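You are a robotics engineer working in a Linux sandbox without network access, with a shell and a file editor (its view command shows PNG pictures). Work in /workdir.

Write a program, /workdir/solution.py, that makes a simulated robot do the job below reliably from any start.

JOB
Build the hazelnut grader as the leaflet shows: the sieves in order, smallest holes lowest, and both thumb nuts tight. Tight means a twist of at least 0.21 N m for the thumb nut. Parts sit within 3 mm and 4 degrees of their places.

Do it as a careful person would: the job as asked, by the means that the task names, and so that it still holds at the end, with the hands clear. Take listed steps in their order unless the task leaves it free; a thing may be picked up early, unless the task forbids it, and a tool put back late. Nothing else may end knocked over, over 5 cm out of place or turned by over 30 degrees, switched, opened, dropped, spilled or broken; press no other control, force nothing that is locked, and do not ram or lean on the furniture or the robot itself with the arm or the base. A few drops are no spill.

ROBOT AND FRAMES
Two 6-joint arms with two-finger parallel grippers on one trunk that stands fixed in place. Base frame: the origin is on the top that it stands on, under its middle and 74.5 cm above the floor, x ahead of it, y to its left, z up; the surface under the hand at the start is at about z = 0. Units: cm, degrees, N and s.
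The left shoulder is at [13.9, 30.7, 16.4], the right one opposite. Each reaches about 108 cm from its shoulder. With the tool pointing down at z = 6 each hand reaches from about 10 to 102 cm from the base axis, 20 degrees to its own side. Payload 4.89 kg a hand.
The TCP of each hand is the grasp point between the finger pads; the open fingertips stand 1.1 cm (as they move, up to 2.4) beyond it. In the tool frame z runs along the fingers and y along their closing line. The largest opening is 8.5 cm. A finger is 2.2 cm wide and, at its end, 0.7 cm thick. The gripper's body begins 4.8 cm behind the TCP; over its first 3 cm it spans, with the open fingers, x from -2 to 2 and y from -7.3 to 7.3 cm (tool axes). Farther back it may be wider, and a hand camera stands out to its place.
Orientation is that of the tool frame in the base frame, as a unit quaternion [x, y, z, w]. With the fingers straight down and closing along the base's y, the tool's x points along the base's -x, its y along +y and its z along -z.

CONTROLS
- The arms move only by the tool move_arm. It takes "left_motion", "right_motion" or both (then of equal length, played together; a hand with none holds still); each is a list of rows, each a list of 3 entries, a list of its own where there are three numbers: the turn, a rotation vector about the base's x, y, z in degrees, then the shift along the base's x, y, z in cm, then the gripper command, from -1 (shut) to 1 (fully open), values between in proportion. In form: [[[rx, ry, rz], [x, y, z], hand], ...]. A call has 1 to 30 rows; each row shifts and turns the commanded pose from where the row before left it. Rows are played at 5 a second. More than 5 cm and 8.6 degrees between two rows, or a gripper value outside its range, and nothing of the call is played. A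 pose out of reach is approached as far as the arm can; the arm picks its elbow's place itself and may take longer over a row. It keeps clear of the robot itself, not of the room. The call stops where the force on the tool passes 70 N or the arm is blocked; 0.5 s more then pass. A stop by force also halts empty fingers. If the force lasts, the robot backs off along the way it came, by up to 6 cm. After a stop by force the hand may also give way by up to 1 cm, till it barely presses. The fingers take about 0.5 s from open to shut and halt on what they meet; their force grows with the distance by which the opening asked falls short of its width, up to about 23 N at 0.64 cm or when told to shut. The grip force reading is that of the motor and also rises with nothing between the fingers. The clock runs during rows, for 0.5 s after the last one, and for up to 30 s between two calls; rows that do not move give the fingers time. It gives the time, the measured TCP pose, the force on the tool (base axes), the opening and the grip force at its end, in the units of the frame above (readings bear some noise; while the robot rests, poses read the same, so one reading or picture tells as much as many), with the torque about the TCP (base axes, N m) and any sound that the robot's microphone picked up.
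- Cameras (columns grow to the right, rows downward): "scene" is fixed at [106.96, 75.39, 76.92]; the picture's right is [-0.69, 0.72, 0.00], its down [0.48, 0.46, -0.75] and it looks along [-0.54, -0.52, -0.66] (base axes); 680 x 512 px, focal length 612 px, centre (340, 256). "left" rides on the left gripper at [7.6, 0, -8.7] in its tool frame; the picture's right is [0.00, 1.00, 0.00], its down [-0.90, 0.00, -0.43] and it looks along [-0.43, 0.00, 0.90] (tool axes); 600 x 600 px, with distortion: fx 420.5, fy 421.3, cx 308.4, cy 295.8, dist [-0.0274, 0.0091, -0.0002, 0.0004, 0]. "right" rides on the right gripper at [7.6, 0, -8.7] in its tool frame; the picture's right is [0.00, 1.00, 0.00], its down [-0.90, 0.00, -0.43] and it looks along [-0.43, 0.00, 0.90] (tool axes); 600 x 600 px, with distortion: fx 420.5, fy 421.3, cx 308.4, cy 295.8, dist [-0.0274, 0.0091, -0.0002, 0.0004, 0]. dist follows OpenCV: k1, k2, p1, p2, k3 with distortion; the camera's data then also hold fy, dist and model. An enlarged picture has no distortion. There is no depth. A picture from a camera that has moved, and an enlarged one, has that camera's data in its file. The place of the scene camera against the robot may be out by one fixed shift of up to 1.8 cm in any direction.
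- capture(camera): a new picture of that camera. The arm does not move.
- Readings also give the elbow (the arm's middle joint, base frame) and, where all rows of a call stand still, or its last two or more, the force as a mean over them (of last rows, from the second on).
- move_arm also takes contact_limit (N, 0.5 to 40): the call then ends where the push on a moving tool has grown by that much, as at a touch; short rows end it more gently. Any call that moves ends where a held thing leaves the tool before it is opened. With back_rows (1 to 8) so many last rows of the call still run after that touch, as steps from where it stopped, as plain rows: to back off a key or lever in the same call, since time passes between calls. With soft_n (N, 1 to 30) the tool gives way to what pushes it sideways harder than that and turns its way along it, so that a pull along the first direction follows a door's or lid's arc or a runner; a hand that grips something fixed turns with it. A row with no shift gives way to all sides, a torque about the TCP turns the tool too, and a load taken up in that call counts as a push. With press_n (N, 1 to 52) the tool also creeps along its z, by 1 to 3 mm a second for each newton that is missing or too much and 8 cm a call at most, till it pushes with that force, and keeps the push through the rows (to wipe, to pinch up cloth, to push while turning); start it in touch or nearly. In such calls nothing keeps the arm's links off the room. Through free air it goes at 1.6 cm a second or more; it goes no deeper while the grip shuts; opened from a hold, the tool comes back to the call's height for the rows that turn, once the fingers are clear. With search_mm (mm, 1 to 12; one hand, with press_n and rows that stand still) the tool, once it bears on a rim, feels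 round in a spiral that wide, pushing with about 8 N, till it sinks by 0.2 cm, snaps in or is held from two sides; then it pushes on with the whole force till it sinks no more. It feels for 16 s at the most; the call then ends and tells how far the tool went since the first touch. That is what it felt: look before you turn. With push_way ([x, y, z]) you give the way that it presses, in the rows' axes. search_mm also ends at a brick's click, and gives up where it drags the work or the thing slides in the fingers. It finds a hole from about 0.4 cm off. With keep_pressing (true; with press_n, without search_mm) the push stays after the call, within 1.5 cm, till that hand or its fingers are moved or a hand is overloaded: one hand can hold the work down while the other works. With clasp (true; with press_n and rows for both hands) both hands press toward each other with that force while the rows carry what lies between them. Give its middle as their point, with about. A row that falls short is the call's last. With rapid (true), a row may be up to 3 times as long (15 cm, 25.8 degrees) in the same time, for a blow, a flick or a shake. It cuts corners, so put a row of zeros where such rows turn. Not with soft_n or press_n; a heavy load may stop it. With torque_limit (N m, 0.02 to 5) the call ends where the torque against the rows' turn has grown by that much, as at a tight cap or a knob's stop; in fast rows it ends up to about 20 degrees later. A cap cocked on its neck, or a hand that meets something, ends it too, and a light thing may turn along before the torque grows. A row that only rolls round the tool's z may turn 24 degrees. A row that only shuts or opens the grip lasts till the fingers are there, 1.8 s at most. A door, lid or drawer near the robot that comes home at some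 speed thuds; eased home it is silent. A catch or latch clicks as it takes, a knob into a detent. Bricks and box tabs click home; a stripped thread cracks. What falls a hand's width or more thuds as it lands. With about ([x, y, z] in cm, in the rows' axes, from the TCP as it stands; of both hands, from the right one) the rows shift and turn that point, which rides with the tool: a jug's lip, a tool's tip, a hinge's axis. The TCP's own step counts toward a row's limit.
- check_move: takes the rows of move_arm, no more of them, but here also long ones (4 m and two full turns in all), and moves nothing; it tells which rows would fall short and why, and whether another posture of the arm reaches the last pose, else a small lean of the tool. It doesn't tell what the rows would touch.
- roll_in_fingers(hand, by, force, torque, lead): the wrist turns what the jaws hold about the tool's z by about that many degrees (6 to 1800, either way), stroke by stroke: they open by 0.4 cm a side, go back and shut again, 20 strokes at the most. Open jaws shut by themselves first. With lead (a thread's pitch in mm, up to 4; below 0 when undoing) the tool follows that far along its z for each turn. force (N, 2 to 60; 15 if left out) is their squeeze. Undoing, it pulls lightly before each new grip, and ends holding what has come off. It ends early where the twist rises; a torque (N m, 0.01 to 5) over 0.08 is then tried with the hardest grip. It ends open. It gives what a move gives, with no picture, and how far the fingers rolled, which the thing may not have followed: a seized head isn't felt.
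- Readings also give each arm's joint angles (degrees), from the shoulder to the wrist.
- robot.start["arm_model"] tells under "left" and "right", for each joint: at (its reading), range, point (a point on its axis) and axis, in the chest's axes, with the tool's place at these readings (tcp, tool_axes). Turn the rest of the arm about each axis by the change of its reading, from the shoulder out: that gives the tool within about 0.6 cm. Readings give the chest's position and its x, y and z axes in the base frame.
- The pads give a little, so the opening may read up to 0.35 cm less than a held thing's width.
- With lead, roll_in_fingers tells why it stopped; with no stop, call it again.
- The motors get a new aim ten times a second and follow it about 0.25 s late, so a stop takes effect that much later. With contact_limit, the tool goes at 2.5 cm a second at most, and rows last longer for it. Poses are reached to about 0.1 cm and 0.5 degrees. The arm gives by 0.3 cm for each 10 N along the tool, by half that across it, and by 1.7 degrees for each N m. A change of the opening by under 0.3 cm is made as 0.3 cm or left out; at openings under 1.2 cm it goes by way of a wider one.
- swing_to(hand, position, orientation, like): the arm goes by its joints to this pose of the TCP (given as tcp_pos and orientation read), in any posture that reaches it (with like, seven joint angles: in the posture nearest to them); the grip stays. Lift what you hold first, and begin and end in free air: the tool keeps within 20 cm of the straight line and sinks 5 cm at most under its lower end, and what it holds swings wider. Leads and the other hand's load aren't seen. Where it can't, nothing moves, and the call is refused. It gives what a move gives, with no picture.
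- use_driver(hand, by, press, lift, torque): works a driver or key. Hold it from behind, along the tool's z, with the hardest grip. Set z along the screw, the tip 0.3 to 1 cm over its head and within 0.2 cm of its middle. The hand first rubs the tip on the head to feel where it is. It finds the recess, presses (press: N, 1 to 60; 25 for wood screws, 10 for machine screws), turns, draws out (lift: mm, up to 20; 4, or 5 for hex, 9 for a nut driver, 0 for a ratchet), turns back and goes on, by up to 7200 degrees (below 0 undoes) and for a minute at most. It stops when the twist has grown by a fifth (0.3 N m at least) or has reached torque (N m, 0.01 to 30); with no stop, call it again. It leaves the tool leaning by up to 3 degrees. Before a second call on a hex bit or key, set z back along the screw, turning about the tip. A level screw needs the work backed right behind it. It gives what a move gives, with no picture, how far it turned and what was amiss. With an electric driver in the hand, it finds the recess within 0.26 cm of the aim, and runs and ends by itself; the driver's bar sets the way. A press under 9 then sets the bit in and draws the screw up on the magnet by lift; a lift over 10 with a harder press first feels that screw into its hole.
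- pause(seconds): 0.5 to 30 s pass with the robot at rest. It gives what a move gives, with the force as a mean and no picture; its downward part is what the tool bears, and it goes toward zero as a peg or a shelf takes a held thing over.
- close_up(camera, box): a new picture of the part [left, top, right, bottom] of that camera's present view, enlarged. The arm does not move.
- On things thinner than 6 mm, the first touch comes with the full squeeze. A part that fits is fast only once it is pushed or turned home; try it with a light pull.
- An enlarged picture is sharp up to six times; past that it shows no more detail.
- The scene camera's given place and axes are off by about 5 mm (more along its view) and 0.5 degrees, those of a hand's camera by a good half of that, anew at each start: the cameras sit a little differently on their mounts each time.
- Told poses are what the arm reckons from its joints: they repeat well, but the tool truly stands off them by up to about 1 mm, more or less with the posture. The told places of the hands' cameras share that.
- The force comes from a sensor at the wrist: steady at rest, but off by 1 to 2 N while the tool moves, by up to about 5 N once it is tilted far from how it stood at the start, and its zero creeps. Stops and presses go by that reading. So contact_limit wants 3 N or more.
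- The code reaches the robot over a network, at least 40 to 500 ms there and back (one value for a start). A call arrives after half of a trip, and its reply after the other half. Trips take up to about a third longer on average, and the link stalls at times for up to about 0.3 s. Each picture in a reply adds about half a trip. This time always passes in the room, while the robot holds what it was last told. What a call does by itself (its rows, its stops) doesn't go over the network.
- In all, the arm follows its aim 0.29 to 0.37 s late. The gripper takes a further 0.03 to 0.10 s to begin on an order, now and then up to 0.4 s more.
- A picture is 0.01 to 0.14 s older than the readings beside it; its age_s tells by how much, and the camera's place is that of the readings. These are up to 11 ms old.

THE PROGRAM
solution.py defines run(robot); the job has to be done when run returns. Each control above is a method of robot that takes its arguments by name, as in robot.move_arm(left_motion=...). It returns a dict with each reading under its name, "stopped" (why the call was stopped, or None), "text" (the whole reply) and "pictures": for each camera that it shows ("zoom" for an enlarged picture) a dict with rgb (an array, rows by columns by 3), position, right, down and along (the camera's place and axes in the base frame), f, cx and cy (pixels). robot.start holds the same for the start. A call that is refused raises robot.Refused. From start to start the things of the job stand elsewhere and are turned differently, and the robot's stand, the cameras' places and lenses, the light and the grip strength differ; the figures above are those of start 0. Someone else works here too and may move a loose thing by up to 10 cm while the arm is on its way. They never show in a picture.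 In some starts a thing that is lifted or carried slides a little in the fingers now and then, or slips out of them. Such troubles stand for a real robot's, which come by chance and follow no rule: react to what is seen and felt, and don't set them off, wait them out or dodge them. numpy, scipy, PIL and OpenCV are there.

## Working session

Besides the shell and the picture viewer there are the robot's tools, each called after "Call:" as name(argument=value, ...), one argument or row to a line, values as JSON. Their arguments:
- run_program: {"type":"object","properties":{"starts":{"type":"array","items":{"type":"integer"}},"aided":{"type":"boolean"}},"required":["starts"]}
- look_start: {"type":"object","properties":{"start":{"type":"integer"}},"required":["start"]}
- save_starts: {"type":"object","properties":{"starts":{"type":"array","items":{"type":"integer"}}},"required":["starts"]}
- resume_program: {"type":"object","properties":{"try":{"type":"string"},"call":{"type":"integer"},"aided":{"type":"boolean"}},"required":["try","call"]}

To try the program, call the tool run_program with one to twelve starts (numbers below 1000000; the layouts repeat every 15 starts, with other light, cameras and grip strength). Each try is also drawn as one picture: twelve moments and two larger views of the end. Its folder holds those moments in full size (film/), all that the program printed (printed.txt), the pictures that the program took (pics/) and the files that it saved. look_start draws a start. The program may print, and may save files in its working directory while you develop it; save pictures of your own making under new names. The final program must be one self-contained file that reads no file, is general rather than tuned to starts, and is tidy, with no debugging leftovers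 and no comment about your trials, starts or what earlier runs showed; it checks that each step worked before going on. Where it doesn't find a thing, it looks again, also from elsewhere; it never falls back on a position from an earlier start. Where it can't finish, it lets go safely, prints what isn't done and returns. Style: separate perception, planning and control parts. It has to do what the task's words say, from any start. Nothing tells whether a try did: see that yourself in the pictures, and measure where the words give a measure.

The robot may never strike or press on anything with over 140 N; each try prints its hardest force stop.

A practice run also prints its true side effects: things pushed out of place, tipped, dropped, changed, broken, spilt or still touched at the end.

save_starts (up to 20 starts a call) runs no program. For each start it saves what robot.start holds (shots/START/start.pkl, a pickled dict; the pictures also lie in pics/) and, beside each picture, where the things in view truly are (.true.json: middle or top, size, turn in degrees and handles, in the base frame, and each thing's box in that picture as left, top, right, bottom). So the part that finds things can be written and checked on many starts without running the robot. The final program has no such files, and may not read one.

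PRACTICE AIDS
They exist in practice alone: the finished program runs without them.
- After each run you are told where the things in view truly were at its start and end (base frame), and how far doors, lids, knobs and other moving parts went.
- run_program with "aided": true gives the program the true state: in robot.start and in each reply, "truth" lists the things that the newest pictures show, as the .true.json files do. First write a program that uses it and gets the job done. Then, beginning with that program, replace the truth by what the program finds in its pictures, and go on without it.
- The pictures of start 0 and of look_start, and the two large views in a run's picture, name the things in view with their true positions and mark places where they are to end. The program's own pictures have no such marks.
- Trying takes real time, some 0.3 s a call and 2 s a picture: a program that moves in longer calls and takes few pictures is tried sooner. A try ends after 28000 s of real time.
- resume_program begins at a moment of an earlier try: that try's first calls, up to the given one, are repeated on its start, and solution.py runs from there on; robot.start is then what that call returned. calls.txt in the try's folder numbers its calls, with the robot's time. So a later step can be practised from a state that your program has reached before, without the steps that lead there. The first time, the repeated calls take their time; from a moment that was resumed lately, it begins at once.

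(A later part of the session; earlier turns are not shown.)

```bash
cd /workdir && cat src/d_control.py
```

```text
# ======================================================================================
# Control: the arms, and the build with its checks
# ======================================================================================

STILL = (np.zeros(3), np.zeros(3))
TOUCH = 4.0  # the force that ends a careful move
TIGHT = 0.3  # the twist (N m) that the nuts get, with a margin over the 0.21 that they need
ATTEMPTS = 8


class Setback(Exception):
    """A step went wrong in a way that another attempt may mend."""


class Arm:
    """One arm with its gripper and its camera."""

    def __init__(self, robot, side):
        self.robot, self.side = robot, side
        self.offset = np.zeros(3)  # from the TCP's reading to where the camera's told place puts it
        self.note(robot.start)
        self.lens = robot.start["pictures"][side]
        self.told_mount = self.mount = inverse(self.tool) @ told_frame(self.lens)
        self.asked_opening = FULL_OPENING
        self.load = None  # the part that is held, with its frame in the tool's
        self.taken_at = None  # the tool's pose when it gripped the load

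    def note(self, reply):
        self.reading = pose(reply[f"{self.side}_tcp_pos"], Rotation.from_quat(reply[f"{self.side}_orientation"]).as_matrix())
        self.tool = shifted(self.reading, self.offset)
        self.opening = reply[f"{self.side}_grip_width"]
        self.wrist = reply[f"{self.side}_joint angles"][-1]
        return reply

    def call(self, control, **arguments):
        try:
            return getattr(self.robot, control)(**arguments)
        except self.robot.Refused as refusal:
            raise Setback(f"{control} was refused: {refusal}") from refusal

    def play(self, rows, **options):
        """Plays rows of turn and shift; tells why the arm did not get to their end, if it did not."""
        hand = float(np.clip(2 * self.asked_opening / FULL_OPENING - 1, -1, 1))
        for first in range(0, len(rows), 30):
            batch = rows[first:first + 30]
            goal = self.tool[:3, 3] + np.sum([shift for _, shift in batch], axis=0)
            motion = [[spin.tolist(), shift.tolist(), hand] for spin, shift in batch]
            reply = self.note(self.call("move_arm", **{f"{self.side}_motion": motion}, **options))
            self.check_load()
            if reply["stopped"] or np.linalg.norm(self.tool[:3, 3] - goal) > 2.0:
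                return reply["stopped"] or "out of reach"
        return None

    def check_load(self):
        if self.load and not self.load.kind.is_held(self.opening):
            name, self.load = self.load.kind.name, None
            raise Setback(f"the {name} slipped out of the fingers")

    def move(self, *waypoints, pace=4.0):
        """Goes through some poses in free air and comes to rest at the last."""
        rows = []
        for start, end in zip((self.tool, *waypoints), waypoints):
            leg = motion_rows(start, end, pace)
            rows += leg + [STILL] * bool(leg)
        stopped = self.play(rows + [STILL] * 2)
        if stopped or np.linalg.norm(self.tool[:3, 3] - waypoints[-1][:3, 3]) > 0.6:
            raise Setback(f"the {self.side} arm fell short: {stopped or 'out of reach'}")

    def travel(self, target):
        self.move(*route(self.tool, target), pace=3.0 if self.load else 4.5)

    def feel(self, target, pace=0.15, limit=TOUCH):
        """Goes slowly toward a pose; tells whether a touch ended the move."""
        return bool(self.play(motion_rows(self.tool, target, pace) + [STILL], contact_limit=limit))

    def rise(self, height=TRANSIT_HEIGHT):
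        if self.tool[2, 3] < height - 0.5:
            self.move(at_height(self.tool, height), pace=3.0)

    def grip(self, opening):
        if opening != self.asked_opening:
            self.asked_opening = opening
            self.play([STILL] * 3)

    def release(self):
        kind, self.load = self.load.kind, None
        self.grip(open_width(kind))

    def put_down(self, tool):
        """Lowers the load till it touches, at a tool pose or a little above it, and lets go."""
        self.travel(shifted(tool, 3.0 * Z))
        self.feel(shifted(tool, -0.3 * Z), 0.3)
        self.release()

    def screw(self, angle):
        """Rolls a nut down its thread and turns the open hand back; tells whether the nut came tight."""
        start, wrist = self.tool, self.wrist
        reply = self.note(self.call("roll_in_fingers", hand=self.side, by=angle, torque=TIGHT, lead=10 * THREAD_PITCH))
        self.asked_opening = self.opening
        print("   screw", reply["fingers rolled"], reply["stopped"], np.round(self.tool[:3, 3], 2))
        count = int(abs(wrist - self.wrist) / 8.0) + 1
        self.play([((wrist - self.wrist) / count * Z, np.zeros(3))] * count)
        self.move(at_height(start, self.tool[2, 3]))
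        return "rose to the torque" in (reply["stopped"] or "")

    def holding_at(self, frame):
        """The tool pose that brings the load to a pose."""
        return frame @ inverse(self.load.frame)

    def look(self, points=None, margin=0.0):
        """A picture of the whole view, or an enlarged one of some points and a margin (cm) around them."""
        if points is None:
            return self.view(self.call("capture", camera=self.side)["pictures"][self.side])
        return self.look_into(Camera(self.lens, self.tool @ self.mount).box_around(np.atleast_2d(points), margin))

    def look_into(self, box):
        return self.view(self.call("close_up", camera=self.side, box=box)["pictures"]["zoom"])

    def look_at(self, kind, frame, margin):
        return self.look(transform(frame, kind.hull()), margin)

    def look_past_load(self, points=None, margin=0.0):
        view = self.look(points, margin)
        if self.load:
            view.cover(transform(view.tool @ self.load.frame, 1.03 * self.load.kind.hull()))
        return view

    def view(self, picture):
        self.tool = told_frame(picture) @ inverse(self.told_mount)
        self.offset = self.tool[:3, 3] - self.reading[:3, 3]
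        return View(picture, self.tool, self.mount, self.opening)


class Builder:
    """Keeps track of the kit and takes it through the leaflet's steps."""

    def __init__(self, robot):
        self.arms = {side: Arm(robot, side) for side in SHOULDERS}
        self.stand = None
        self.loose = []
        self.rests = []  # the blocks that washers were taken from
        self.vacant = []  # places on the mats that sieves were taken from
        self.done, self.to_do = [], leaflet_steps()

    # ---------------------------------------------------------------- the state of the build

    @property
    def stack_top(self):
        return max((step.top for step in self.done if step.kind.spigot), default=0.0)

    @property
    def stand_kind(self):
        """The stand with the stack that hides some of it."""
        return replace(STAND, outline=lambda eye: stand_outline(eye, self.stack_top))

    def obstacles(self, but=None):
        others = [part for part in self.loose if part is not but]
        rests = [rest for rest in self.rests if not (but and but.on_rest and plan_distance(rest.frame, but.frame) < 1.5)]
        return columns(self.stand, self.stack_top, others + rests)

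    def missing(self, kind):
        return sum(step.kind is kind for step in self.to_do) - sum(part.kind is kind for part in self.loose)

    def arm_for(self, place):
        """The arm on a place's side of the stand; the other one makes way."""
        border = 0.0 if self.stand is None else self.stand[1, 3] - 4.0
        arm = self.arms["left" if place[1] > border else "right"]
        self.park_other(arm)
        return arm

    def park_other(self, arm):
        other = self.arms["right" if arm.side == "left" else "left"]
        parking = tool_down(PARKING[other.side])
        if plan_distance(other.tool, parking) > 16.0:
            other.travel(parking)

    # ---------------------------------------------------------------- looking

    def stations(self, near=None):
        """Takes a camera to one place above the bench after another, from the one nearest to a y."""
        for place in STATIONS if near is None else sorted(STATIONS[:3], key=lambda at: abs(at[1] - near)) + STATIONS[3:]:
            arm = self.arm_for(place)
            arm.rise()
            arm.grip(FULL_OPENING)
            arm.travel(tool_down((*place, SURVEY_HEIGHT)))
            yield arm

    def find_stand(self):
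        for arm in self.stations(near=np.mean(STATIONS, axis=0)[1]):
            view = arm.look()
            for guess in ([] if self.stand is None else [self.stand]) + spot(view, self.stand_kind, 3):
                fit = fit_level([view], self.stand_kind, guess, 0.8, 0.8)
                if fit.support > CLEARLY_SEEN and fit.in_view > 0.6:
                    was = yaw_of(fit.frame if self.stand is None else self.stand)
                    self.stand = upright(fit.frame[:3, 3] * [1, 1, 0], was + wrapped(yaw_of(fit.frame) - was, 180.0))
                    return
        raise Setback("the stand is nowhere to be seen")

    def has_enough(self, kind):
        """Whether the next part of a kind can be chosen; a sieve only can be when all are known."""
        return self.missing(kind) <= 0 if kind is SIEVE else any(part.kind is kind for part in self.loose)

    def survey(self, kind):
        """Finds anew the loose parts of a kind, and those that are looked for along with them."""
        kinds = next(group for group in GROUPS if kind in group)
        self.loose = [part for part in self.loose if part.kind not in kinds]
        boxes = ([[left, top, left + 240, top + 240] for top in (170, 0) for left in (0, 180, 360)]
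                 if kind.small else [[0, 0, 600, 600]])
        for arm in self.stations():
            for box in boxes:
                self.examine(arm, arm.look_into(box), kinds)
                if all(self.missing(each) <= 0 for each in kinds):
                    return
            if self.has_enough(kind):
                return
        raise Setback(f"a {kind.name} is nowhere to be seen")

    def examine(self, arm, view, kinds):
        """Takes a close look at each thing in a view that may be a part not yet known."""
        for x, y, radius, top in columns(self.stand, self.stack_top, []):
            view.cover(np.concatenate([circle(radius, height, 16) for height in (STAND_PLATE, max(top, RING_TOP))])[:, 0] + [x, y, 0])
        guesses = [(fit.support, kind, fit.frame) for kind in kinds if self.missing(kind) > 0
                   for fit in likely_parts(view, kind)]
        if NUT in kinds:  # these may have fallen over
            guesses += [(0.0, NUT, upright(place + 0.5 * Z)) for place in patches(view)]
        for _, kind, guess in sorted(guesses, key=lambda entry: -entry[0]):
            known = [(part.frame, min(part.kind.radius, kind.radius)) for part in self.loose] + [(self.stand, 4.0)]
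            if all(self.missing(each) <= 0 for each in kinds):
                return
            if abs(guess[1, 3] - arm.tool[1, 3]) < 20 and all(plan_distance(guess, frame) > apart for frame, apart in known):
                part = identify(arm.look_at(kind, guess, 1.0 if kind.small else 2.0), kinds, guess)
                if part:
                    self.loose.append(part)

    def calibration_sieve(self, arm):
        """The pose of a sieve over which an arm has room to roll its hand."""
        for looker in self.stations(near=SHOULDERS[arm.side][1]):
            roomy = [fit for fit in likely_parts(looker.look(), SIEVE) if fit.support > CLEARLY_SEEN
                     and min(clearance(arm.side, tool, FULL_OPENING, self.obstacles())
                             for tool in calibration_poses(fit.frame[:3, 3])) > 3.0]
            if roomy:
                return max(roomy, key=lambda fit: fit.support).frame
        raise Setback("no sieve lies free")

    def calibrate(self, arm):
        """Finds how a camera sits on its hand, from several views of one sieve."""
        arm.mount, sightings, told_places = arm.told_mount, [], []
        sieve = self.calibration_sieve(arm)
        self.park_other(arm)
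        for tool in calibration_poses(sieve[:3, 3]):
            if max(tool[2, 3], arm.tool[2, 3]) > TRANSIT_HEIGHT - 1:
                arm.travel(tool)
            else:
                arm.move(tool)
            view = arm.look_at(SIEVE, sieve, 1.3)
            fit = fit_level([view], SIEVE, sieve, 1.3, 1.0)
            if fit.support < CLEARLY_SEEN:
                raise Setback("a sieve is no longer where it was")
            sightings.append((view.frame, transform(inverse(view.frame), fit.frame[:3, 3])))
            told_places.append(transform(inverse(arm.reading), view.place))
        correction, worst = camera_correction(sightings, MAT + SIEVE.height)
        if worst > 4.0:
            raise Setback("the views of a sieve disagree")
        arm.told_mount = pose(np.mean(told_places, axis=0), arm.told_mount[:3, :3])
        arm.mount = arm.told_mount @ correction

    def stereo(self, arm, tool, point, margin):
        """Two enlarged views of a point, from either side of a tool pose."""
        views = []
        for each in raised_clear(arm.side, stereo_poses(tool), arm.opening, self.obstacles()):
            if views:
                arm.move(each)
            else:
                arm.travel(each)
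            views.append(arm.look_past_load(point, margin))
        return views

    def find_post(self, arm, post, yaw):
        """The middle of a post's tip."""
        covered_to = max([POST_SHOULDER] + [step.top for step in self.done if step.kind is BAR or step.post == post])
        guess = upright(transform(self.stand, (post * POST_OFFSET, 0, POST_TIP)))
        views = self.stereo(arm, tool_down(guess[:3, 3] + 6.5 * Z, yaw), guess[:3, 3] - 0.8 * Z, 2.0)
        fit = locate(views, lambda eye: post_outline(eye, covered_to), guess, (0.6, 0.6, 0.2, 0, 0, 0), 0.05,
                     (1, 1, 0.3, 0, 0, 0))
        if fit.support < SEEN:
            raise Setback("a post can't be made out")
        return fit.frame[:3, 3]

    def find_nest(self, arm, step, tool):
        """The place of the next part in the stack: on the stand's axis, as near as the rim below lets it."""
        arm.travel(pose(at_height(self.stand, TRANSIT_HEIGHT)[:3, 3] - 5.0 * tool[:3, 0], tool[:3, :3]))
        view = arm.look_past_load()
        stand = fit_level([view], self.stand_kind, self.stand, 0.8, 0.2, 3.0)
        if stand.support < SEEN:
            raise Setback("the stand is no longer where it was")
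        self.stand = at_height(stand.frame, BENCH)
        place = step.seat(self.stand)[:3, 3]
        if not self.done:
            return place
        rim = fit_level([view], self.done[-1].kind, self.done[-1].seat(self.stand), 0.4, 0.3)
        if rim.support < SEEN:
            raise Setback("the top of the stack can't be made out")
        stray = (rim.frame[:3, 3] - place) * [1, 1, 0]
        return place + stray * max(0.0, 1 - 0.06 / max(np.linalg.norm(stray), 1e-6))

    def find_seat(self, arm, step, yaw):
        """The pose that the load is to have, as its own arm's camera sees the stand."""
        tool = arm.holding_at(upright(step.seat(self.stand)[:3, 3], yaw))
        if step.kind.spigot:
            return upright(self.find_nest(arm, step, tool), yaw)
        if step.post:
            return upright(self.find_post(arm, step.post, tool_yaw(tool)) + (step.top - POST_TIP) * Z, yaw)
        first, second = (self.find_post(arm, post, tool_yaw(tool)) for post in (-1, 1))
        if abs(np.linalg.norm(second - first) - 2 * POST_OFFSET) > 0.2:
            raise Setback("the posts can't be made out")
        self.stand = upright((first + second) / 2 * [1, 1, 0], np.degrees(np.arctan2(*(second - first)[1::-1])))
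        return upright(step.seat(self.stand)[:3, 3], yaw + wrapped(yaw_of(self.stand) - yaw, 180.0))

    def measure(self, arm, part, grip):
        """Looks at a part from just above it and corrects its pose."""
        kind = part.kind
        hover = shifted(part.frame @ grip, standoff(kind) * Z)
        if kind.small:
            views = self.stereo(arm, hover, part.frame[:3, 3], 2.2)
        else:
            arm.travel(hover)
            views = [arm.look_at(kind, part.frame, 1.0)]
        fit = fit_level(views, kind, part.frame, 0.9 if kind.small else 1.2, 1.0)
        if fit.support < SEEN:
            raise Setback(f"the {kind.name} is no longer where it was")
        part.frame = fit.frame
        if part.on_rest:
            part.frame = rest_direction(views, part.frame)

    def see_load(self, arm):
        """Corrects the pose of the part in the fingers; tells whether it could be made out."""
        load = arm.load
        fit = fit_held(arm.look_at(load.kind, arm.tool @ load.frame, 0.9), load.kind, load.frame)
        if fit.support > SEEN:
            load.frame = fit.frame
        return fit.support > SEEN

    def inspect(self, arm, step):
        """Lifts the open hand off a part that it has let go; gives the part's pose."""
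        arm.move(shifted(arm.tool, standoff(step.kind) * Z), pace=2.0)
        span = step.span(self.stand)
        views = self.stereo(arm, arm.tool, span, 0.8) if step.post else [arm.look(span, 0.8)]
        fit = fit_in_place(views, step.kind, step.seat(self.stand), step.entry)
        print("   placed", np.round(fit.frame[:3, 3] - step.seat(self.stand)[:3, 3], 2), round(tilt_of(fit.frame), 1), round(fit.support, 2))
        if fit.support < SEEN:
            raise Setback(f"the {step.kind.name} is not in its place")
        return fit.frame

    def look_over_place(self, step):
        """Finds the stand anew; gives an arm above a step's place and the pose of the part there, or None."""
        self.find_stand()
        arm, seat = self.arm_for(self.stand[:3, 3]), step.seat(self.stand)
        views = self.stereo(arm, tool_down(at_height(seat, TRANSIT_HEIGHT)[:3, 3]), step.span(self.stand), 0.8)
        fit, least = fit_in_place(views, step.kind, seat, step.entry), CLEARLY_SEEN
        if step.kind.spigot and self.done:  # the rim below looks much the same
            least = max(least, fit_level(views, self.done[-1].kind, self.done[-1].seat(self.stand), 0.4, 0.3).support)
        print("   over", np.round(fit.frame[:3, 3] - seat[:3, 3], 2), round(tilt_of(fit.frame), 1), round(fit.support, 2), round(least, 2))
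        return arm, fit.frame if fit.support > least else None

    # ---------------------------------------------------------------- handling

    def next_part(self, kind):
        """The loose part to take next, upright: of the sieves the one with the smallest holes."""
        for _ in range(4):
            if not self.has_enough(kind):
                self.survey(kind)
            parts = sorted((part for part in self.loose if part.kind is kind),
                           key=lambda part: (part.holes, part.fallen, -part.support))
            if kind is SIEVE and len(parts) > 1 and parts[1].holes - parts[0].holes < 0.04:
                raise Setback("the holes of two sieves can't be told apart")
            if not parts[0].fallen:
                return parts[0]
            self.tip(self.arm_for(parts[0].middle), parts[0])
        raise Setback(f"the {kind.name} won't stand up")

    def choose_grip(self, arm, part, step):
        plan = plan_grip(arm.side, part, step.seat(self.stand), self.obstacles(but=part))
        if plan is None:
            raise Setback(f"there is no room for the fingers at the {part.kind.name}")
        return plan

    def reach_around(self, arm, part, step):
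        """Brings the open fingers down around a part; gives the grip and the yaw that the part is to get."""
        kind = part.kind
        arm.rise()
        arm.grip(open_width(kind))
        grip, yaw = self.choose_grip(arm, part, step)
        self.measure(arm, part, grip)
        if kind.small:
            grip, yaw = self.choose_grip(arm, part, step)
        tool = part.frame @ grip
        arm.move(at_height(tool, arm.tool[2, 3]), shifted(tool, (kind.grip_depth + 1.8) * Z))
        arm.move(shifted(tool, (kind.grip_depth + 0.6) * Z), pace=0.6)
        if fit_level([arm.look_at(kind, part.frame, 0.6)], kind, part.frame, 0.3, 0.3, 2.0).support < SEEN:
            raise Setback(f"the {kind.name} is no longer under the fingers")
        if arm.feel(tool, 0.3) and arm.tool[2, 3] - tool[2, 3] > kind.overhang + 0.3:
            raise Setback(f"the fingers met something at the {kind.name}")
        return grip, yaw

    def take(self, arm, part, step):
        """Grips a part; gives the yaw that it is to have in its place."""
        grip, yaw = self.reach_around(arm, part, step)
        arm.grip(part.kind.grip_to)
        if not part.kind.is_held(arm.opening):
            raise Setback(f"the fingers missed the {part.kind.name}")
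        held = inverse(arm.tool) @ part.frame
        held[1, 3] = inverse(grip)[1, 3]
        arm.load, arm.taken_at = Part(part.kind, held), arm.tool
        self.loose = [other for other in self.loose if other is not part]
        if part.on_rest:
            self.rests.append(Part(REST, part.frame))
        if part.kind is SIEVE and abs(part.foot - MAT) < 0.4:
            self.vacant.append(at_height(part.frame, MAT)[:3, 3])
        arm.move(shifted(arm.tool, 2.0 * Z), pace=0.6)
        if not self.see_load(arm):
            raise Setback(f"the {part.kind.name} can't be made out in the fingers")
        return yaw

    def tip(self, arm, part):
        """Takes a fallen part and lays it down on a vacant place, turned by a quarter toward upright."""
        self.loose.remove(part)
        arm.rise()
        arm.grip(open_width(part.kind))
        arm.travel(*raised_clear(arm.side, [tool_down(part.middle + 7.0 * Z)], arm.opening, self.obstacles()))
        part = identify(arm.look(part.middle, 2.6), [part.kind], upright(part.middle + 0.5 * Z))
        if not part or not part.fallen:
            return
        plan = plan_tipping(arm.side, part, self.vacant, self.obstacles())
        if plan is None:
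            raise Setback(f"there is no room to stand the {part.kind.name} up")
        taking, placing = plan
        print("   tip", np.round(part.middle, 1), np.round(part.frame[:3, 2], 1), [(np.round(t[:3, 3], 1), round(tool_yaw(t)), round(tilt_of(t)), round(merit(arm.side, t, part.kind, self.obstacles()), 1)) for t in plan])
        arm.travel(shifted(taking, 4.0 * Z))
        arm.move(shifted(taking, 2.5 * Z), pace=0.6)
        arm.feel(taking, 0.3)
        arm.grip(part.kind.grip_to)
        if not part.kind.is_held(arm.opening):
            raise Setback(f"the fingers missed the {part.kind.name}")
        arm.load, arm.taken_at = Part(part.kind, inverse(arm.tool) @ part.frame), arm.tool
        arm.put_down(placing)
        arm.rise()

    def bring_over(self, arm, step, seat):
        """Brings the load to a little above where it enters its place, and looks how it sits in the fingers."""
        above = arm.holding_at(shifted(seat, (step.entry + 1.6) * Z))
        arm.move(at_height(above, max(arm.tool[2, 3], above[2, 3])), above, pace=3.0)
        if not self.see_load(arm):
            raise Setback(f"the {step.kind.name} can't be made out in the fingers")
        arm.move(arm.holding_at(shifted(seat, (step.entry + 0.9) * Z)), pace=0.4)

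    def insert(self, arm, step, seat):
        """Feels for the way in at one aim after another; tells whether the load is in far enough to be let go."""
        for aim in step.aims(seat):
            arm.move(arm.holding_at(shifted(aim, (step.entry + 0.35) * Z)), pace=0.4)
            touched = arm.feel(arm.holding_at(shifted(aim, -0.7 * Z)), 0.1 if step.post else 0.15)
            seen = self.see_load(arm)
            reached = arm.tool @ arm.load.frame
            short = reached[2, 3] - step.top
            print("   down", np.round(reached[:3, 3] - seat[:3, 3], 2), round(tilt_of(reached), 1), touched, seen)
            if touched and step.has_entered(reached) and (seen or short < 0.5):
                return True
            arm.move(shifted(arm.tool, (max(step.entry - short, 0.0) + (0.7 if seen else 1.5)) * Z), pace=0.4)
            if not seen:
                break
        return False

    def set_down(self, arm, step, yaw):
        """Lowers the load into its place and lets go of it there."""
        for _ in range(3):
            seat = self.find_seat(arm, step, yaw)
            self.bring_over(arm, step, seat)
            if self.insert(arm, step, seat):
                return arm.release()
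        raise Setback(f"the {step.kind.name} won't go into its place")

    def free_hands(self):
        """Lays down what is held, lets go of what is pinched and lifts both hands clear."""
        for arm in self.arms.values():
            if arm.load:
                arm.put_down(arm.taken_at)
            if arm.asked_opening < arm.opening - 0.1:
                arm.grip(arm.opening + 1.2)
            arm.rise()

    # ---------------------------------------------------------------- the steps

    def install(self, step, part):
        """Takes a part to its place; gives the arm that did it and the part's pose there."""
        arm = self.arm_for(part.frame[:3, 3])
        self.set_down(arm, step, self.take(arm, part, step))
        frame = self.inspect(arm, step)
        if not step.is_placed(frame, self.stand):
            raise Setback(f"the {step.kind.name} sits askew")
        return arm, frame

    def tighten(self, arm, step, frame):
        """Runs a nut down its thread till it is tight on its washer, and tries it once more."""
        self.reach_around(arm, Part(NUT, upright(frame[:3, 3], yaw_of(frame))), step)
        tight = any(arm.screw(1080.0) for _ in range(4)) and arm.screw(90.0)
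        if not step.is_seated(self.inspect(arm, step), self.stand) or not tight:
            raise Setback("a thumb nut is not tight on its washer")

    def do_step(self, step, resumed):
        """One attempt at a step. A resumed one begins with a look at how far the last one got."""
        arm, frame = self.look_over_place(step) if resumed else (None, None)
        if frame is None:
            arm, frame = self.install(step, self.next_part(step.kind))
        elif not step.is_placed(frame, self.stand):
            arm, frame = self.install(step, Part(step.kind, frame))
        if step.kind is NUT:
            self.tighten(arm, step, frame)

    def retry(self, action):
        """Does an action, which is told whether it follows a setback; then nothing is taken to be where it was."""
        for attempt in range(ATTEMPTS):
            try:
                if attempt:
                    self.free_hands()
                    self.loose = []
                return action(attempt > 0)
            except Setback as setback:
                if attempt == ATTEMPTS - 1:
                    raise
                print(f"Setback: {setback}.")

    def prepare(self):
        for arm in self.arms.values():
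            arm.rise(SURVEY_HEIGHT)
        self.retry(lambda _: self.find_stand())
        for arm in self.arms.values():
            self.retry(lambda _: self.calibrate(arm))

    def advance(self):
        self.retry(lambda resumed: self.do_step(self.to_do[0], resumed))
        self.done.append(self.to_do.pop(0))

    def withdraw(self):
        self.free_hands()
        for side, arm in self.arms.items():
            arm.travel(tool_down(PARKING[side]))


def run(robot):
    builder = Builder(robot)
    try:
        builder.prepare()
        while builder.to_do:
            builder.advance()
        print("The grader is built and both thumb nuts are tight.")
    except Setback as setback:
        print(f"Giving up: {setback}. Not done: {', '.join(step.kind.name for step in builder.to_do)}.")
    try:
        builder.retry(lambda _: builder.withdraw())
    except Setback as setback:
        print(f"The hands could not withdraw: {setback}.")
```

```bash
cd /workdir && cat dev/replay.py; cat dev/k3.py; cat dev/wrap.py; cat dev/build.py; cat dev/ed.py
```

```text
# replay.py run [first last]: replays a recorded try through the current code; lists and draws the fits made in a range of calls
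import sys,pickle,glob,time,os
import numpy as np, cv2
os.chdir('/workdir/tmp'); sys.path.insert(0,'/workdir/dev')
import h as H
S=H.S
exec(open('/workdir/dev/wrap.py').read(),S.__dict__); S.DEV['write']=False
def unpack(rep):
    d=dict(rep); d['pictures']={k:{**v,'rgb':cv2.imdecode(v['rgb'],1)} if v['rgb'].ndim<3 else v for k,v in rep['pictures'].items()}; return d
def folder(run):
    a,_,b=str(run).partition('_'); return glob.glob(f'/workdir/runs/{int(a):03d}_start{b or "*"}')[0]
def load(run):
    f=open(folder(run)+'/rec.pkl','rb'); out=[]
    while True:
        try: out.append(pickle.load(f))
        except EOFError: return out[0] if isinstance(out[0],list) else out
def state(run,name): return pickle.load(open(folder(run)+f'/state_{name}.pkl','rb'))
def getview(run,i,name=0,log=None):
    log=log or load(run); st=state(run,name); nm,k,rep=log[i]; side=k['camera']; pic=list(unpack(rep)['pictures'].values())[0]
    w=next(r[side+'_grip_width'] for _,_,r in log[i::-1] if side+'_grip_width' in r)
    return S.View(pic,S.told_frame(pic)@S.inverse(st['arms'][side][0]),st['arms'][side][1],w)
def truth(log,i,*names): return [(t['name'],t['centre'],t['yaw'],t['tilt'],t['foot_top_z']) for t in log[i][2].get('truth',[]) if any(n in t['name'] for n in names)]
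if __name__=='__main__':
    log=load(sys.argv[1]); a,b=int(sys.argv[2]),int(sys.argv[3])
    for i in range(a,min(b+1,len(log))):
        nm,k,r=log[i]; side=k.get('camera') or k.get('hand') or ('left' if 'left_motion' in k else 'right')
        if 't' in r and side+'_tcp_pos' in r:
            T=H.readpose(r,side)
            print(i,nm[:5],side[0],r['t'],r[side+'_tcp_pos'],'yaw %.1f tilt %.1f'%(S.tool_yaw(T),S.tilt_of(T)),'w',r[side+'_grip_width'],'F',r[side+'_wrist_force'],'T',r[side+'_torque'],(r['stopped'] or '')[:60],*([truth(log,i,*sys.argv[4:])] if sys.argv[4:] else []))
        else: print(i,nm,side[0],k.get('box',''),*([truth(log,i,*sys.argv[4:])] if sys.argv[4:] else []))
def _truth(rec, *names):
    r = rec.pause(seconds=.5)
    return [(t['name'][:6], t['centre'], t['yaw'], t['tilt']) for t in r.get('truth', []) if any(n in t['name'] for n in names)]
def _turn_over(b, arm, part):
    taking, placing = plan_tipping(arm.side, part, b.vacant, b.obstacles())
    arm.rise(); arm.grip(open_width(part.kind)); arm.travel(shifted(taking, 4.0 * Z)); arm.move(shifted(taking, 2.5 * Z), pace=0.6)
    arm.feel(taking, 0.3); arm.grip(part.kind.grip_to); arm.load, arm.taken_at = Part(part.kind, inverse(arm.tool) @ part.frame), arm.tool
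    arm.put_down(placing); arm.rise(); return placing @ inverse(taking) @ part.frame
def disturb(b, rec, how, height=30, lean=0, yaw=None):
    step = b.to_do[0]; kind = step.kind; arm = b.arms['left']; part = b.next_part(kind); print('disturb', kind.name, how, height, lean, np.round(part.middle, 1), 'call', len(rec.log))
    if how in ('side', 'flip'):
        b.measure(arm, part, tool_down(1.3 * Z)); b.loose.remove(part)
        end = _turn_over(b, arm, Part(kind, pose(part.middle - 0.5 * Z, turn(180 * X))))
        if how == 'flip':
            c = transform(end, -.5 * Z); arm.travel(tool_down(c + 7 * Z)); p = identify(arm.look(c, 2.6), [kind], upright(c + .5 * Z))
            _turn_over(b, arm, Part(kind, p.frame @ pose(-Z, turn(180 * X))))
    else:
        b.take(arm, part, step)
        if how == 'flat': arm.put_down(shifted(arm.taken_at, (-12, 0, -.2)))
        else:
            arm.move(pose(at_height(arm.tool, height)[:3, 3], turn(lean * arm.tool[:3, 1]) @ arm.tool[:3, :3])); arm.release(); rec.pause(seconds=3)
        arm.rise()
    b.loose = [p for p in b.loose if p.kind is not kind]
    arm.travel(tool_down((44, 46, 38))); arm.look(); print('   lies', _truth(rec, kind.name))
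    # the other one first would hide the test
    nxt = b.next_part
def offset_seat(b, d):
    orig = Builder.find_seat; n = [0]
    def f(arm, step, yaw):
        n[0] += 1; return shifted(orig(b, arm, step, yaw), np.array(d) * (n[0] == 1))
    b.find_seat = f
def go(b, rec):
    b.advance(); _mark(b, rec, len(b.done)); print('   ', _truth(rec, 'stand', 'nut', 'washer', 'buffer'))
def more_twist(b, rec):
    arm = b.arms['left']; step = b.done[-1]; frame = b.inspect(arm, step); b.reach_around(arm, Part(NUT, upright(frame[:3, 3], yaw_of(frame))), step)
    for t in (.21, .3, .4, .5, .7):
        globals()['TIGHT'] = t; arm.screw(90.0); arm.look_at(NUT, frame, 1.5); print('  twist', t, rec.log.n, _truth(rec, 'stand', 'nut'))
    globals()['TIGHT'] = .3; arm.rise()
def hook(b, rec):
    go(b, rec)
    disturb(b, rec, 'side'); offset_seat(b, (-.08, 0, 0)); go(b, rec)
    offset_seat(b, (.1, .05, 0)); go(b, rec)
    disturb(b, rec, 'flat'); offset_seat(b, (0, 0, 0)); go(b, rec)
    offset_seat(b, (-.1, .05, 0)); go(b, rec)
    disturb(b, rec, 'flip'); offset_seat(b, (0, 0, 0)); go(b, rec)
    more_twist(b, rec)


# ---- dev wrapper ----
import pickle as _pk, os as _os, time as _tm, traceback as _tb, sys as _sys
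DEV = dict(stop_after=None, state=None, hook=None)
import builtins as _bi
def print(*a):
    if not DEV.get('write', True): return _bi.print(*a)
    with open('log.txt', 'a') as f: _bi.print(*a, file=f)
    if str(a[0]).startswith(('Setback', 'Giv', '== end', '== x')): _bi.print(str(a[0])[:70])
class _Log:
    def __init__(s): s.n = 0; s.f = open('rec.pkl', 'wb') if DEV.get('write', True) else None
    def __len__(s): return s.n
    def append(s, e):
        s.n += 1
        if s.f: _pk.dump(e, s.f); s.f.flush()
class _Rec:
    def __init__(s, r):
        s._r = r; s.Refused = r.Refused; s.start = r.start; s.log = _Log(); s.t = r.start.get('t'); s.truth = r.start.get('truth')
        s.log.append(('start', {'state': DEV['state']}, s._strip(r.start)))
    def _strip(s, rep):
        if not s.log.f: return None
        d = dict(rep); d['pictures'] = {k: {**v, 'rgb': cv2.imencode('.png', v['rgb'], [cv2.IMWRITE_PNG_COMPRESSION, 1])[1]} for k, v in rep.get('pictures', {}).items() if k != 'scene' and v['rgb'].size}
        return d
    def __getattr__(s, name):
        def f(**k):
            rep = getattr(s._r, name)(**k); s.log.append((name, k, s._strip(rep))); s.t = rep.get('t', s.t)
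            if rep.get('stopped') and 'as much as was asked' not in rep['stopped'] and name != 'roll_in_fingers': print('   stop', len(s.log) - 1, name, rep['stopped'][:90])
            return rep
        return f
def _state(b):
    P = lambda p: p and (p.kind.name, p.frame, p.support, p.holes)
    return dict(rests=[p.frame for p in b.rests], vacant=b.vacant, stand=b.stand, loose=[P(p) for p in b.loose], done=len(b.done),
                arms={k: (a.told_mount, a.mount, a.asked_opening, P(a.load), {**a.lens, 'rgb': np.zeros((600, 600, 0))}, a.tool, a.opening) for k, a in b.arms.items()})
def _restore(robot, st):
    K = {k.name: k for g in GROUPS for k in g}; P = lambda p: p and Part(K[p[0]], *p[1:])
    robot.start = dict(robot.start); robot.start['pictures'] = {k: v[4] for k, v in st['arms'].items()}
    if 'left_tcp_pos' not in robot.start: robot.start.update({k: v for k, v in robot.pause(seconds=.5).items() if k != 'pictures'})
    b = Builder(robot); b.stand = st['stand']; b.vacant = st.get("vacant") or [np.array([x, y, .8]) for x in (37.9, 50.9) for y in (33.5, 47)]; b.rests = [Part(REST, f) for f in st.get("rests", [])]; b.loose = [P(p) for p in st['loose']]
    for _ in range(st['done']): b.done.append(b.to_do.pop(0))
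    for k, v in st['arms'].items():
        a = b.arms[k]; a.told_mount, a.mount, a.asked_opening = v[:3]; a.load = P(v[3])
    return b
def _mark(b, rec, name):
    _pk.dump(_state(b), open(f'state_{name}.pkl', 'wb')); print(f'== {name} call {len(rec.log) - 1} t {rec.t}')
def run(robot):
    rec = _Rec(robot); b = None; globals()['ATTEMPTS'] = DEV.get('attempts', ATTEMPTS)
    try:
        if DEV['state']:
            b = _restore(rec, _pk.loads(DEV['state']))
        else:
            b = Builder(rec)
            if DEV['hook']:
                for arm in b.arms.values(): arm.rise(SURVEY_HEIGHT)
                b.find_stand(); b.calibrate(b.arms['left'])
            else: b.prepare()
            _mark(b, rec, 0)
        if DEV['hook']: DEV['hook'](b, rec)
        else:
            while b.to_do and len(b.done) != DEV['stop_after']:
                b.advance(); _mark(b, rec, len(b.done))
            if not b.to_do: b.withdraw(); _mark(b, rec, 'end')
    except BaseException:
        print(_tb.format_exc()[-900:])
        if b: _mark(b, rec, 'x')
# usage: build.py [final] [stop=N] [state=path] [hook=file]
import sys,glob
src=''.join(open(f).read() for f in sorted(glob.glob('/workdir/src/[a-e]_*.py')))
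a=dict(x.split('=') if '=' in x else (x,1) for x in sys.argv[1:])
if 'final' not in a:
    src+=open('/workdir/dev/wrap.py').read()
    if 'attempts' in a: src+=f"DEV['attempts']={a['attempts']}\n"
    if 'stop' in a: src+=f"DEV['stop_after']={a['stop']}\n"
    if 'state' in a: src+=f"DEV['state']={open(a['state'],'rb').read()!r}\n"
    if 'hook' in a: src+=open(a['hook']).read()+"\nDEV['hook']=hook\n"
compile(src,'solution.py','exec'); open('/workdir/solution.py','w').write(src); print(len(src.splitlines()),'lines')
def edit(p,*pairs):
    p='/workdir/src/'+p; s=open(p).read()
    for a,b in pairs:
        assert a in s,(p,a[:60]); s=s.replace(a,b)
    open(p,'w').write(s)
def between(p,a,b,new):
    p='/workdir/src/'+p; s=open(p).read(); i=s.index(a); j=s.index(b,i) if b else len(s); open(p,'w').write(s[:i]+new+s[j:])
```

```bash
cd /workdir && python dev/replay.py 18_1 150 200 washer | cut -c1-250
```

```text
150 close_up l [130, 240, 250, 360] [('washer', [47.1, 7.7, 24.2], 87.0, 0, [24.2, 24.3]), ('washer', [62.9, 51.0, 1.7], 90.0, 0, [1.6, 1.8])]
151 pause r 958.3 [41.99, -30.04, 37.99] yaw 0.0 tilt 0.1 w 2.21 F [-0.4, 1.5, 0.7] T [-0.22, -0.06, 0.01]  [('washer', [47.1, 7.7, 24.2], 87.0, 0, [24.2, 24.3]), ('washer', [62.9, 51.0, 1.7], 90.0, 0, [1.6, 1.8])]
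152 move_ l 959.9 [47.43, 12.1, 33.06] yaw -3.0 tilt 0.3 w 3.36 F [1.2, 0.2, -0.7] T [-0.06, 0.16, -0.02]  [('washer', [47.1, 7.7, 24.2], 87.0, 0, [24.2, 24.3]), ('washer', [62.9, 51.0, 1.7], 90.0, 0, [1.6, 1.8])]
153 move_ l 964.5 [62.97, 46.45, 8.6] yaw 0.1 tilt 0.3 w 3.36 F [0.8, 0.2, -0.3] T [-0.05, 0.08, 0.0]  [('washer', [47.1, 7.7, 24.2], 87.0, 0, [24.2, 24.3]), ('washer', [62.9, 51.0, 1.7], 90.0, 0, [1.6, 1.8])]
154 close_up l [356, 238, 476, 358] [('washer', [47.1, 7.7, 24.2], 87.0, 0, [24.2, 24.3]), ('washer', [62.9, 51.0, 1.7], 90.0, 0, [1.6, 1.8])]
155 move_ l 966.8 [63.0, 55.55, 8.51] yaw 0.1 tilt 0.3 w 3.36 F [0.5, -0.4, -0.4] T [0.04, 0.05, -0.01]  [('washer', [47.1, 7.7, 24.2], 87.0, 0, [24.2, 24.3]), ('washer', [62.9, 51.0, 1.7], 90.0, 0, [1.6, 1.8])]
156 close_up l [137, 237, 257, 357] [('washer', [47.1, 7.7, 24.2], 87.0, 0, [24.2, 24.3]), ('washer', [62.9, 51.0, 1.7], 90.0, 0, [1.6, 1.8])]
157 move_ l 970.1 [62.89, 50.88, 5.97] yaw 0.1 tilt 0.3 w 3.36 F [0.6, 0.8, -0.2] T [-0.14, 0.06, 0.0]  [('washer', [47.1, 7.7, 24.2], 87.0, 0, [24.2, 24.3]), ('washer', [62.9, 51.0, 1.7], 90.0, 0, [1.6, 1.8])]
158 move_ l 971.9 [62.96, 50.91, 4.8] yaw 0.1 tilt 0.3 w 3.36 F [0.7, 0.2, 0.0] T [-0.06, 0.07, 0.0]  [('washer', [47.1, 7.7, 24.2], 87.0, 0, [24.2, 24.3]), ('washer', [62.9, 51.0, 1.7], 90.0, 0, [1.6, 1.8])]
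159 close_up l [245, 285, 365, 405] [('washer', [47.1, 7.7, 24.2], 87.0, 0, [24.2, 24.3]), ('washer', [62.9, 51.0, 1.7], 90.0, 0, [1.6, 1.8])]
160 move_ l 974.1 [63.0, 50.81, 3.55] yaw 0.1 tilt 0.3 w 3.36 F [0.8, 0.1, -0.5] T [-0.04, 0.1, -0.01]  [('washer', [47.1, 7.7, 24.2], 87.0, 0, [24.2, 24.3]), ('washer', [62.9, 51.0, 1.7], 90.0, 0, [1.6, 1.8])]
161 move_ l 975.6 [62.99, 50.81, 3.65] yaw 0.1 tilt 0.3 w 1.6 F [1.1, 0.1, -0.5] T [-0.04, 0.14, 0.0]  [('washer', [47.1, 7.7, 24.2], 87.0, 0, [24.2, 24.3]), ('washer', [62.9, 50.9, 1.7], 90.0, 0, [1.6, 1.8])]
162 move_ l 977.8 [63.0, 50.8, 5.58] yaw 0.1 tilt 0.3 w 1.6 F [1.0, 0.3, -0.8] T [-0.08, 0.12, -0.02]  [('washer', [47.1, 7.7, 24.2], 87.0, 0, [24.2, 24.3]), ('washer', [62.9, 50.8, 3.6], 90.0, 0, [3.5, 3.7])]
163 close_up l [245, 305, 365, 425] [('washer', [47.1, 7.7, 24.2], 87.0, 0, [24.2, 24.3]), ('washer', [62.9, 50.9, 3.6], 90.0, 0, [3.5, 3.7])]
164 move_ l 985.0 [51.0, 50.85, 6.44] yaw 0.1 tilt 0.3 w 1.6 F [0.9, 0.1, -0.1] T [-0.05, 0.11, 0.01]  [('washer', [47.1, 7.7, 24.2], 87.0, 0, [24.2, 24.3]), ('washer', [50.9, 50.9, 4.5], 90.0, 0, [4.4, 4.6])]
165 move_ l 988.2 [51.02, 50.86, 3.25] yaw 0.1 tilt 0.2 w 1.6 F [0.3, 0.5, 2.2] T [-0.06, 0.02, 0.01]  [('washer', [47.1, 7.7, 24.2], 87.0, 0, [24.2, 24.3]), ('washer', [50.9, 50.9, 1.3], 90.0, 0, [1.2, 1.4])]
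166 move_ l 989.8 [51.02, 50.86, 3.16] yaw 0.1 tilt 0.2 w 3.36 F [0.6, 0.3, -0.7] T [-0.06, 0.07, -0.01]  [('washer', [47.1, 7.7, 24.2], 87.0, 0, [24.2, 24.3]), ('washer', [50.9, 50.8, 0.9], 90.0, 0, [0.8, 0.9])]
167 move_ l 993.1 [50.96, 50.81, 33.05] yaw 0.1 tilt 0.3 w 3.36 F [0.6, 0.0, -0.7] T [-0.01, 0.07, -0.02]  [('washer', [47.1, 7.7, 24.2], 87.0, 0, [24.2, 24.3]), ('washer', [50.9, 50.8, 0.9], 90.0, 0, [0.8, 1.0])]
168 move_ l 995.1 [44.0, 46.04, 38.06] yaw 0.1 tilt 0.2 w 3.36 F [1.1, 0.3, -0.2] T [-0.06, 0.14, 0.0]  [('washer', [47.1, 7.7, 24.2], 87.0, 0, [24.2, 24.3]), ('washer', [50.9, 50.8, 0.9], 90.0, 0, [0.8, 1.0])]
169 capture l  [('washer', [47.1, 7.7, 24.2], 87.0, 0, [24.2, 24.3]), ('washer', [50.9, 50.8, 0.9], 90.0, 0, [0.8, 1.0])]
170 pause r 996.5 [41.98, -30.05, 37.99] yaw 0.0 tilt 0.1 w 2.21 F [-0.3, 1.0, 0.4] T [-0.16, -0.05, 0.0]  [('washer', [47.1, 7.7, 24.2], 87.0, 0, [24.2, 24.3]), ('washer', [50.9, 50.8, 0.9], 90.0, 0, [0.8, 1.0])]
171 move_ l 998.3 [44.01, 46.04, 38.05] yaw 0.1 tilt 0.2 w 8.51 F [1.0, 0.3, -0.3] T [-0.06, 0.13, -0.01]  [('washer', [47.1, 7.7, 24.2], 87.0, 0, [24.2, 24.3]), ('washer', [50.9, 50.8, 0.9], 90.0, 0, [0.8, 1.0])]
172 move_ l 999.9 [43.97, 45.94, 38.04] yaw 0.1 tilt 0.2 w 8.51 F [1.1, 0.2, -0.5] T [-0.06, 0.13, 0.0]  [('washer', [47.1, 7.7, 24.2], 87.0, 0, [24.2, 24.3]), ('washer', [50.9, 50.8, 0.9], 90.0, 0, [0.8, 1.0])]
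173 close_up l [0, 170, 240, 410] [('washer', [47.1, 7.7, 24.2], 87.0, 0, [24.2, 24.3]), ('washer', [50.9, 50.8, 0.9], 90.0, 0, [0.8, 1.0])]
174 close_up l [130, 263, 250, 383] [('washer', [47.1, 7.7, 24.2], 87.0, 0, [24.2, 24.3]), ('washer', [50.9, 50.8, 0.9], 90.0, 0, [0.8, 1.0])]
175 close_up l [180, 170, 420, 410] [('washer', [47.1, 7.7, 24.2], 87.0, 0, [24.2, 24.3]), ('washer', [50.9, 50.8, 0.9], 90.0, 0, [0.8, 1.0])]
176 close_up l [290, 177, 410, 297] [('washer', [47.1, 7.7, 24.2], 87.0, 0, [24.2, 24.3]), ('washer', [50.9, 50.8, 0.9], 90.0, 0, [0.8, 1.0])]
177 close_up l [186, 263, 306, 383] [('washer', [47.1, 7.7, 24.2], 87.0, 0, [24.2, 24.3]), ('washer', [50.9, 50.8, 0.9], 90.0, 0, [0.8, 1.0])]
178 move_ l 1012.0 [43.97, 45.94, 38.04] yaw 0.1 tilt 0.3 w 3.39 F [1.0, 0.1, -0.3] T [-0.04, 0.12, -0.01]  [('washer', [47.1, 7.7, 24.2], 87.0, 0, [24.2, 24.3]), ('washer', [50.9, 50.8, 0.9], 90.0, 0, [0.8, 1.0])]
179 move_ l 1015.3 [50.91, 46.35, 7.88] yaw 0.1 tilt 0.2 w 3.39 F [1.2, 0.3, 0.0] T [-0.07, 0.16, 0.01]  [('washer', [47.1, 7.7, 24.2], 87.0, 0, [24.2, 24.3]), ('washer', [50.9, 50.8, 0.9], 90.0, 0, [0.8, 1.0])]
180 close_up l [353, 239, 473, 359] [('washer', [47.1, 7.7, 24.2], 87.0, 0, [24.2, 24.3]), ('washer', [50.9, 50.8, 0.9], 90.0, 0, [0.8, 1.0])]
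181 move_ l 1017.5 [50.89, 55.3, 7.88] yaw 0.1 tilt 0.2 w 3.39 F [1.0, 0.4, -0.4] T [-0.09, 0.12, 0.0]  [('washer', [47.1, 7.7, 24.2], 87.0, 0, [24.2, 24.3]), ('washer', [50.9, 50.8, 0.9], 90.0, 0, [0.8, 1.0])]
182 close_up l [139, 237, 259, 357] [('washer', [47.1, 7.7, 24.2], 87.0, 0, [24.2, 24.3]), ('washer', [50.9, 50.8, 0.9], 90.0, 0, [0.8, 1.0])]
183 move_ l 1020.8 [50.87, 50.81, 5.21] yaw 0.1 tilt 0.3 w 3.39 F [1.4, 0.4, -0.2] T [-0.07, 0.18, 0.0]  [('washer', [47.1, 7.7, 24.2], 87.0, 0, [24.2, 24.3]), ('washer', [50.9, 50.8, 0.9], 90.0, 0, [0.8, 1.0])]
184 move_ l 1022.6 [50.88, 50.8, 4.08] yaw 0.1 tilt 0.3 w 3.39 F [1.0, 0.3, 0.1] T [-0.06, 0.12, 0.0]  [('washer', [47.1, 7.7, 24.2], 87.0, 0, [24.2, 24.3]), ('washer', [50.9, 50.8, 0.9], 90.0, 0, [0.8, 1.0])]
185 close_up l [245, 286, 365, 406] [('washer', [47.1, 7.7, 24.2], 87.0, 0, [24.2, 24.3]), ('washer', [50.9, 50.8, 0.9], 90.0, 0, [0.8, 1.0])]
186 move_ l 1024.7 [50.9, 50.75, 3.13] yaw 0.1 tilt 0.2 w 3.39 F [0.9, 0.2, 1.0] T [-0.08, 0.08, 0.0] stopped in row 5 (left hand): the force on the tool changed  [('washer', [47.1, 7.7, 24.2], 87.0, 0, [24.2, 24.3]), ('washer', [50.9, 50.8, 0.9], 90
187 move_ l 1026.2 [50.89, 50.72, 3.37] yaw 0.1 tilt 0.2 w 0.0 F [-0.7, -0.7, 6.8] T [-0.05, 0.08, -0.01]  [('washer', [47.1, 7.7, 24.2], 87.0, 0, [24.2, 24.3]), ('washer', [50.9, 50.8, 0.9], 90.0, 0, [0.8, 1.0])]
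188 move_ l 1027.5 [50.83, 50.7, 10.62] yaw 0.1 tilt 0.1 w 0.0 F [0.8, 0.6, -0.8] T [-0.11, 0.1, -0.01] stopped in row 3 (left hand): the held thing left the tool;  [('washer', [47.1, 7.7, 24.2], 87.0, 0, [24.2, 24.3]), ('washer', [50.9, 50.8, 0.9], 
189 move_ l 1030.5 [50.83, 50.69, 33.02] yaw 0.1 tilt 0.2 w 0.0 F [0.9, 0.5, -0.8] T [-0.1, 0.1, -0.01]  [('washer', [47.1, 7.7, 24.2], 87.0, 0, [24.2, 24.3]), ('washer', [50.9, 50.8, 0.9], 90.0, 0, [0.8, 1.0])]
190 move_ l 1032.4 [50.83, 50.69, 33.01] yaw 0.1 tilt 0.2 w 8.51 F [1.0, 0.4, -1.0] T [-0.08, 0.13, -0.01]  [('washer', [47.1, 7.7, 24.2], 87.0, 0, [24.2, 24.3]), ('washer', [50.9, 50.8, 0.9], 90.0, 0, [0.8, 1.0])]
191 move_ l 1036.0 [43.98, 14.97, 38.05] yaw 0.1 tilt 0.3 w 8.51 F [1.3, 0.6, -0.3] T [-0.11, 0.18, -0.01]  [('washer', [47.1, 7.7, 24.2], 87.0, 0, [24.2, 24.3]), ('washer', [50.9, 50.8, 0.9], 90.0, 0, [0.8, 1.0])]
192 capture l  [('washer', [47.1, 7.7, 24.2], 87.0, 0, [24.2, 24.3]), ('washer', [50.9, 50.8, 0.9], 90.0, 0, [0.8, 1.0])]
193 move_ l 1042.3 [41.99, 55.96, 37.98] yaw 0.1 tilt 0.2 w 8.51 F [0.9, 0.3, -0.4] T [-0.07, 0.09, -0.01]  [('washer', [47.1, 7.7, 24.2], 87.0, 0, [24.2, 24.3]), ('washer', [50.9, 50.8, 0.9], 90.0, 0, [0.8, 1.0])]
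194 move_ r 1044.1 [41.99, -30.06, 37.98] yaw -0.1 tilt 0.1 w 8.48 F [-1.0, 1.2, 0.5] T [-0.19, -0.14, 0.01]  [('washer', [47.1, 7.7, 24.2], 87.0, 0, [24.2, 24.3]), ('washer', [50.9, 50.8, 0.9], 90.0, 0, [0.8, 1.0])]
195 move_ r 1046.3 [43.95, -16.01, 38.02] yaw 0.0 tilt 0.1 w 8.48 F [-0.3, 0.8, 0.7] T [-0.13, -0.05, 0.03]  [('washer', [47.1, 7.7, 24.2], 87.0, 0, [24.2, 24.3]), ('washer', [50.9, 50.8, 0.9], 90.0, 0, [0.8, 1.0])]
196 capture r  [('washer', [47.1, 7.7, 24.2], 87.0, 0, [24.2, 24.3]), ('washer', [50.9, 50.8, 0.9], 90.0, 0, [0.8, 1.0])]
197 move_ l 1050.7 [43.98, 45.98, 38.01] yaw 0.1 tilt 0.2 w 8.51 F [0.9, 0.6, -0.6] T [-0.12, 0.11, 0.0]  [('washer', [47.1, 7.7, 24.2], 87.0, 0, [24.2, 24.3]), ('washer', [50.9, 50.8, 0.9], 90.0, 0, [0.8, 1.0])]
198 capture l  [('washer', [47.1, 7.7, 24.2], 87.0, 0, [24.2, 24.3]), ('washer', [50.9, 50.8, 0.9], 90.0, 0, [0.8, 1.0])]
199 move_ l 1055.6 [49.99, 66.0, 38.0] yaw 0.1 tilt 0.2 w 8.51 F [0.8, 0.1, -0.3] T [-0.05, 0.09, -0.01]  [('washer', [47.1, 7.7, 24.2], 87.0, 0, [24.2, 24.3]), ('washer', [50.9, 50.8, 0.9], 90.0, 0, [0.8, 1.0])]
200 capture l  [('washer', [47.1, 7.7, 24.2], 87.0, 0, [24.2, 24.3]), ('washer', [50.9, 50.8, 0.9], 90.0, 0, [0.8, 1.0])]
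```

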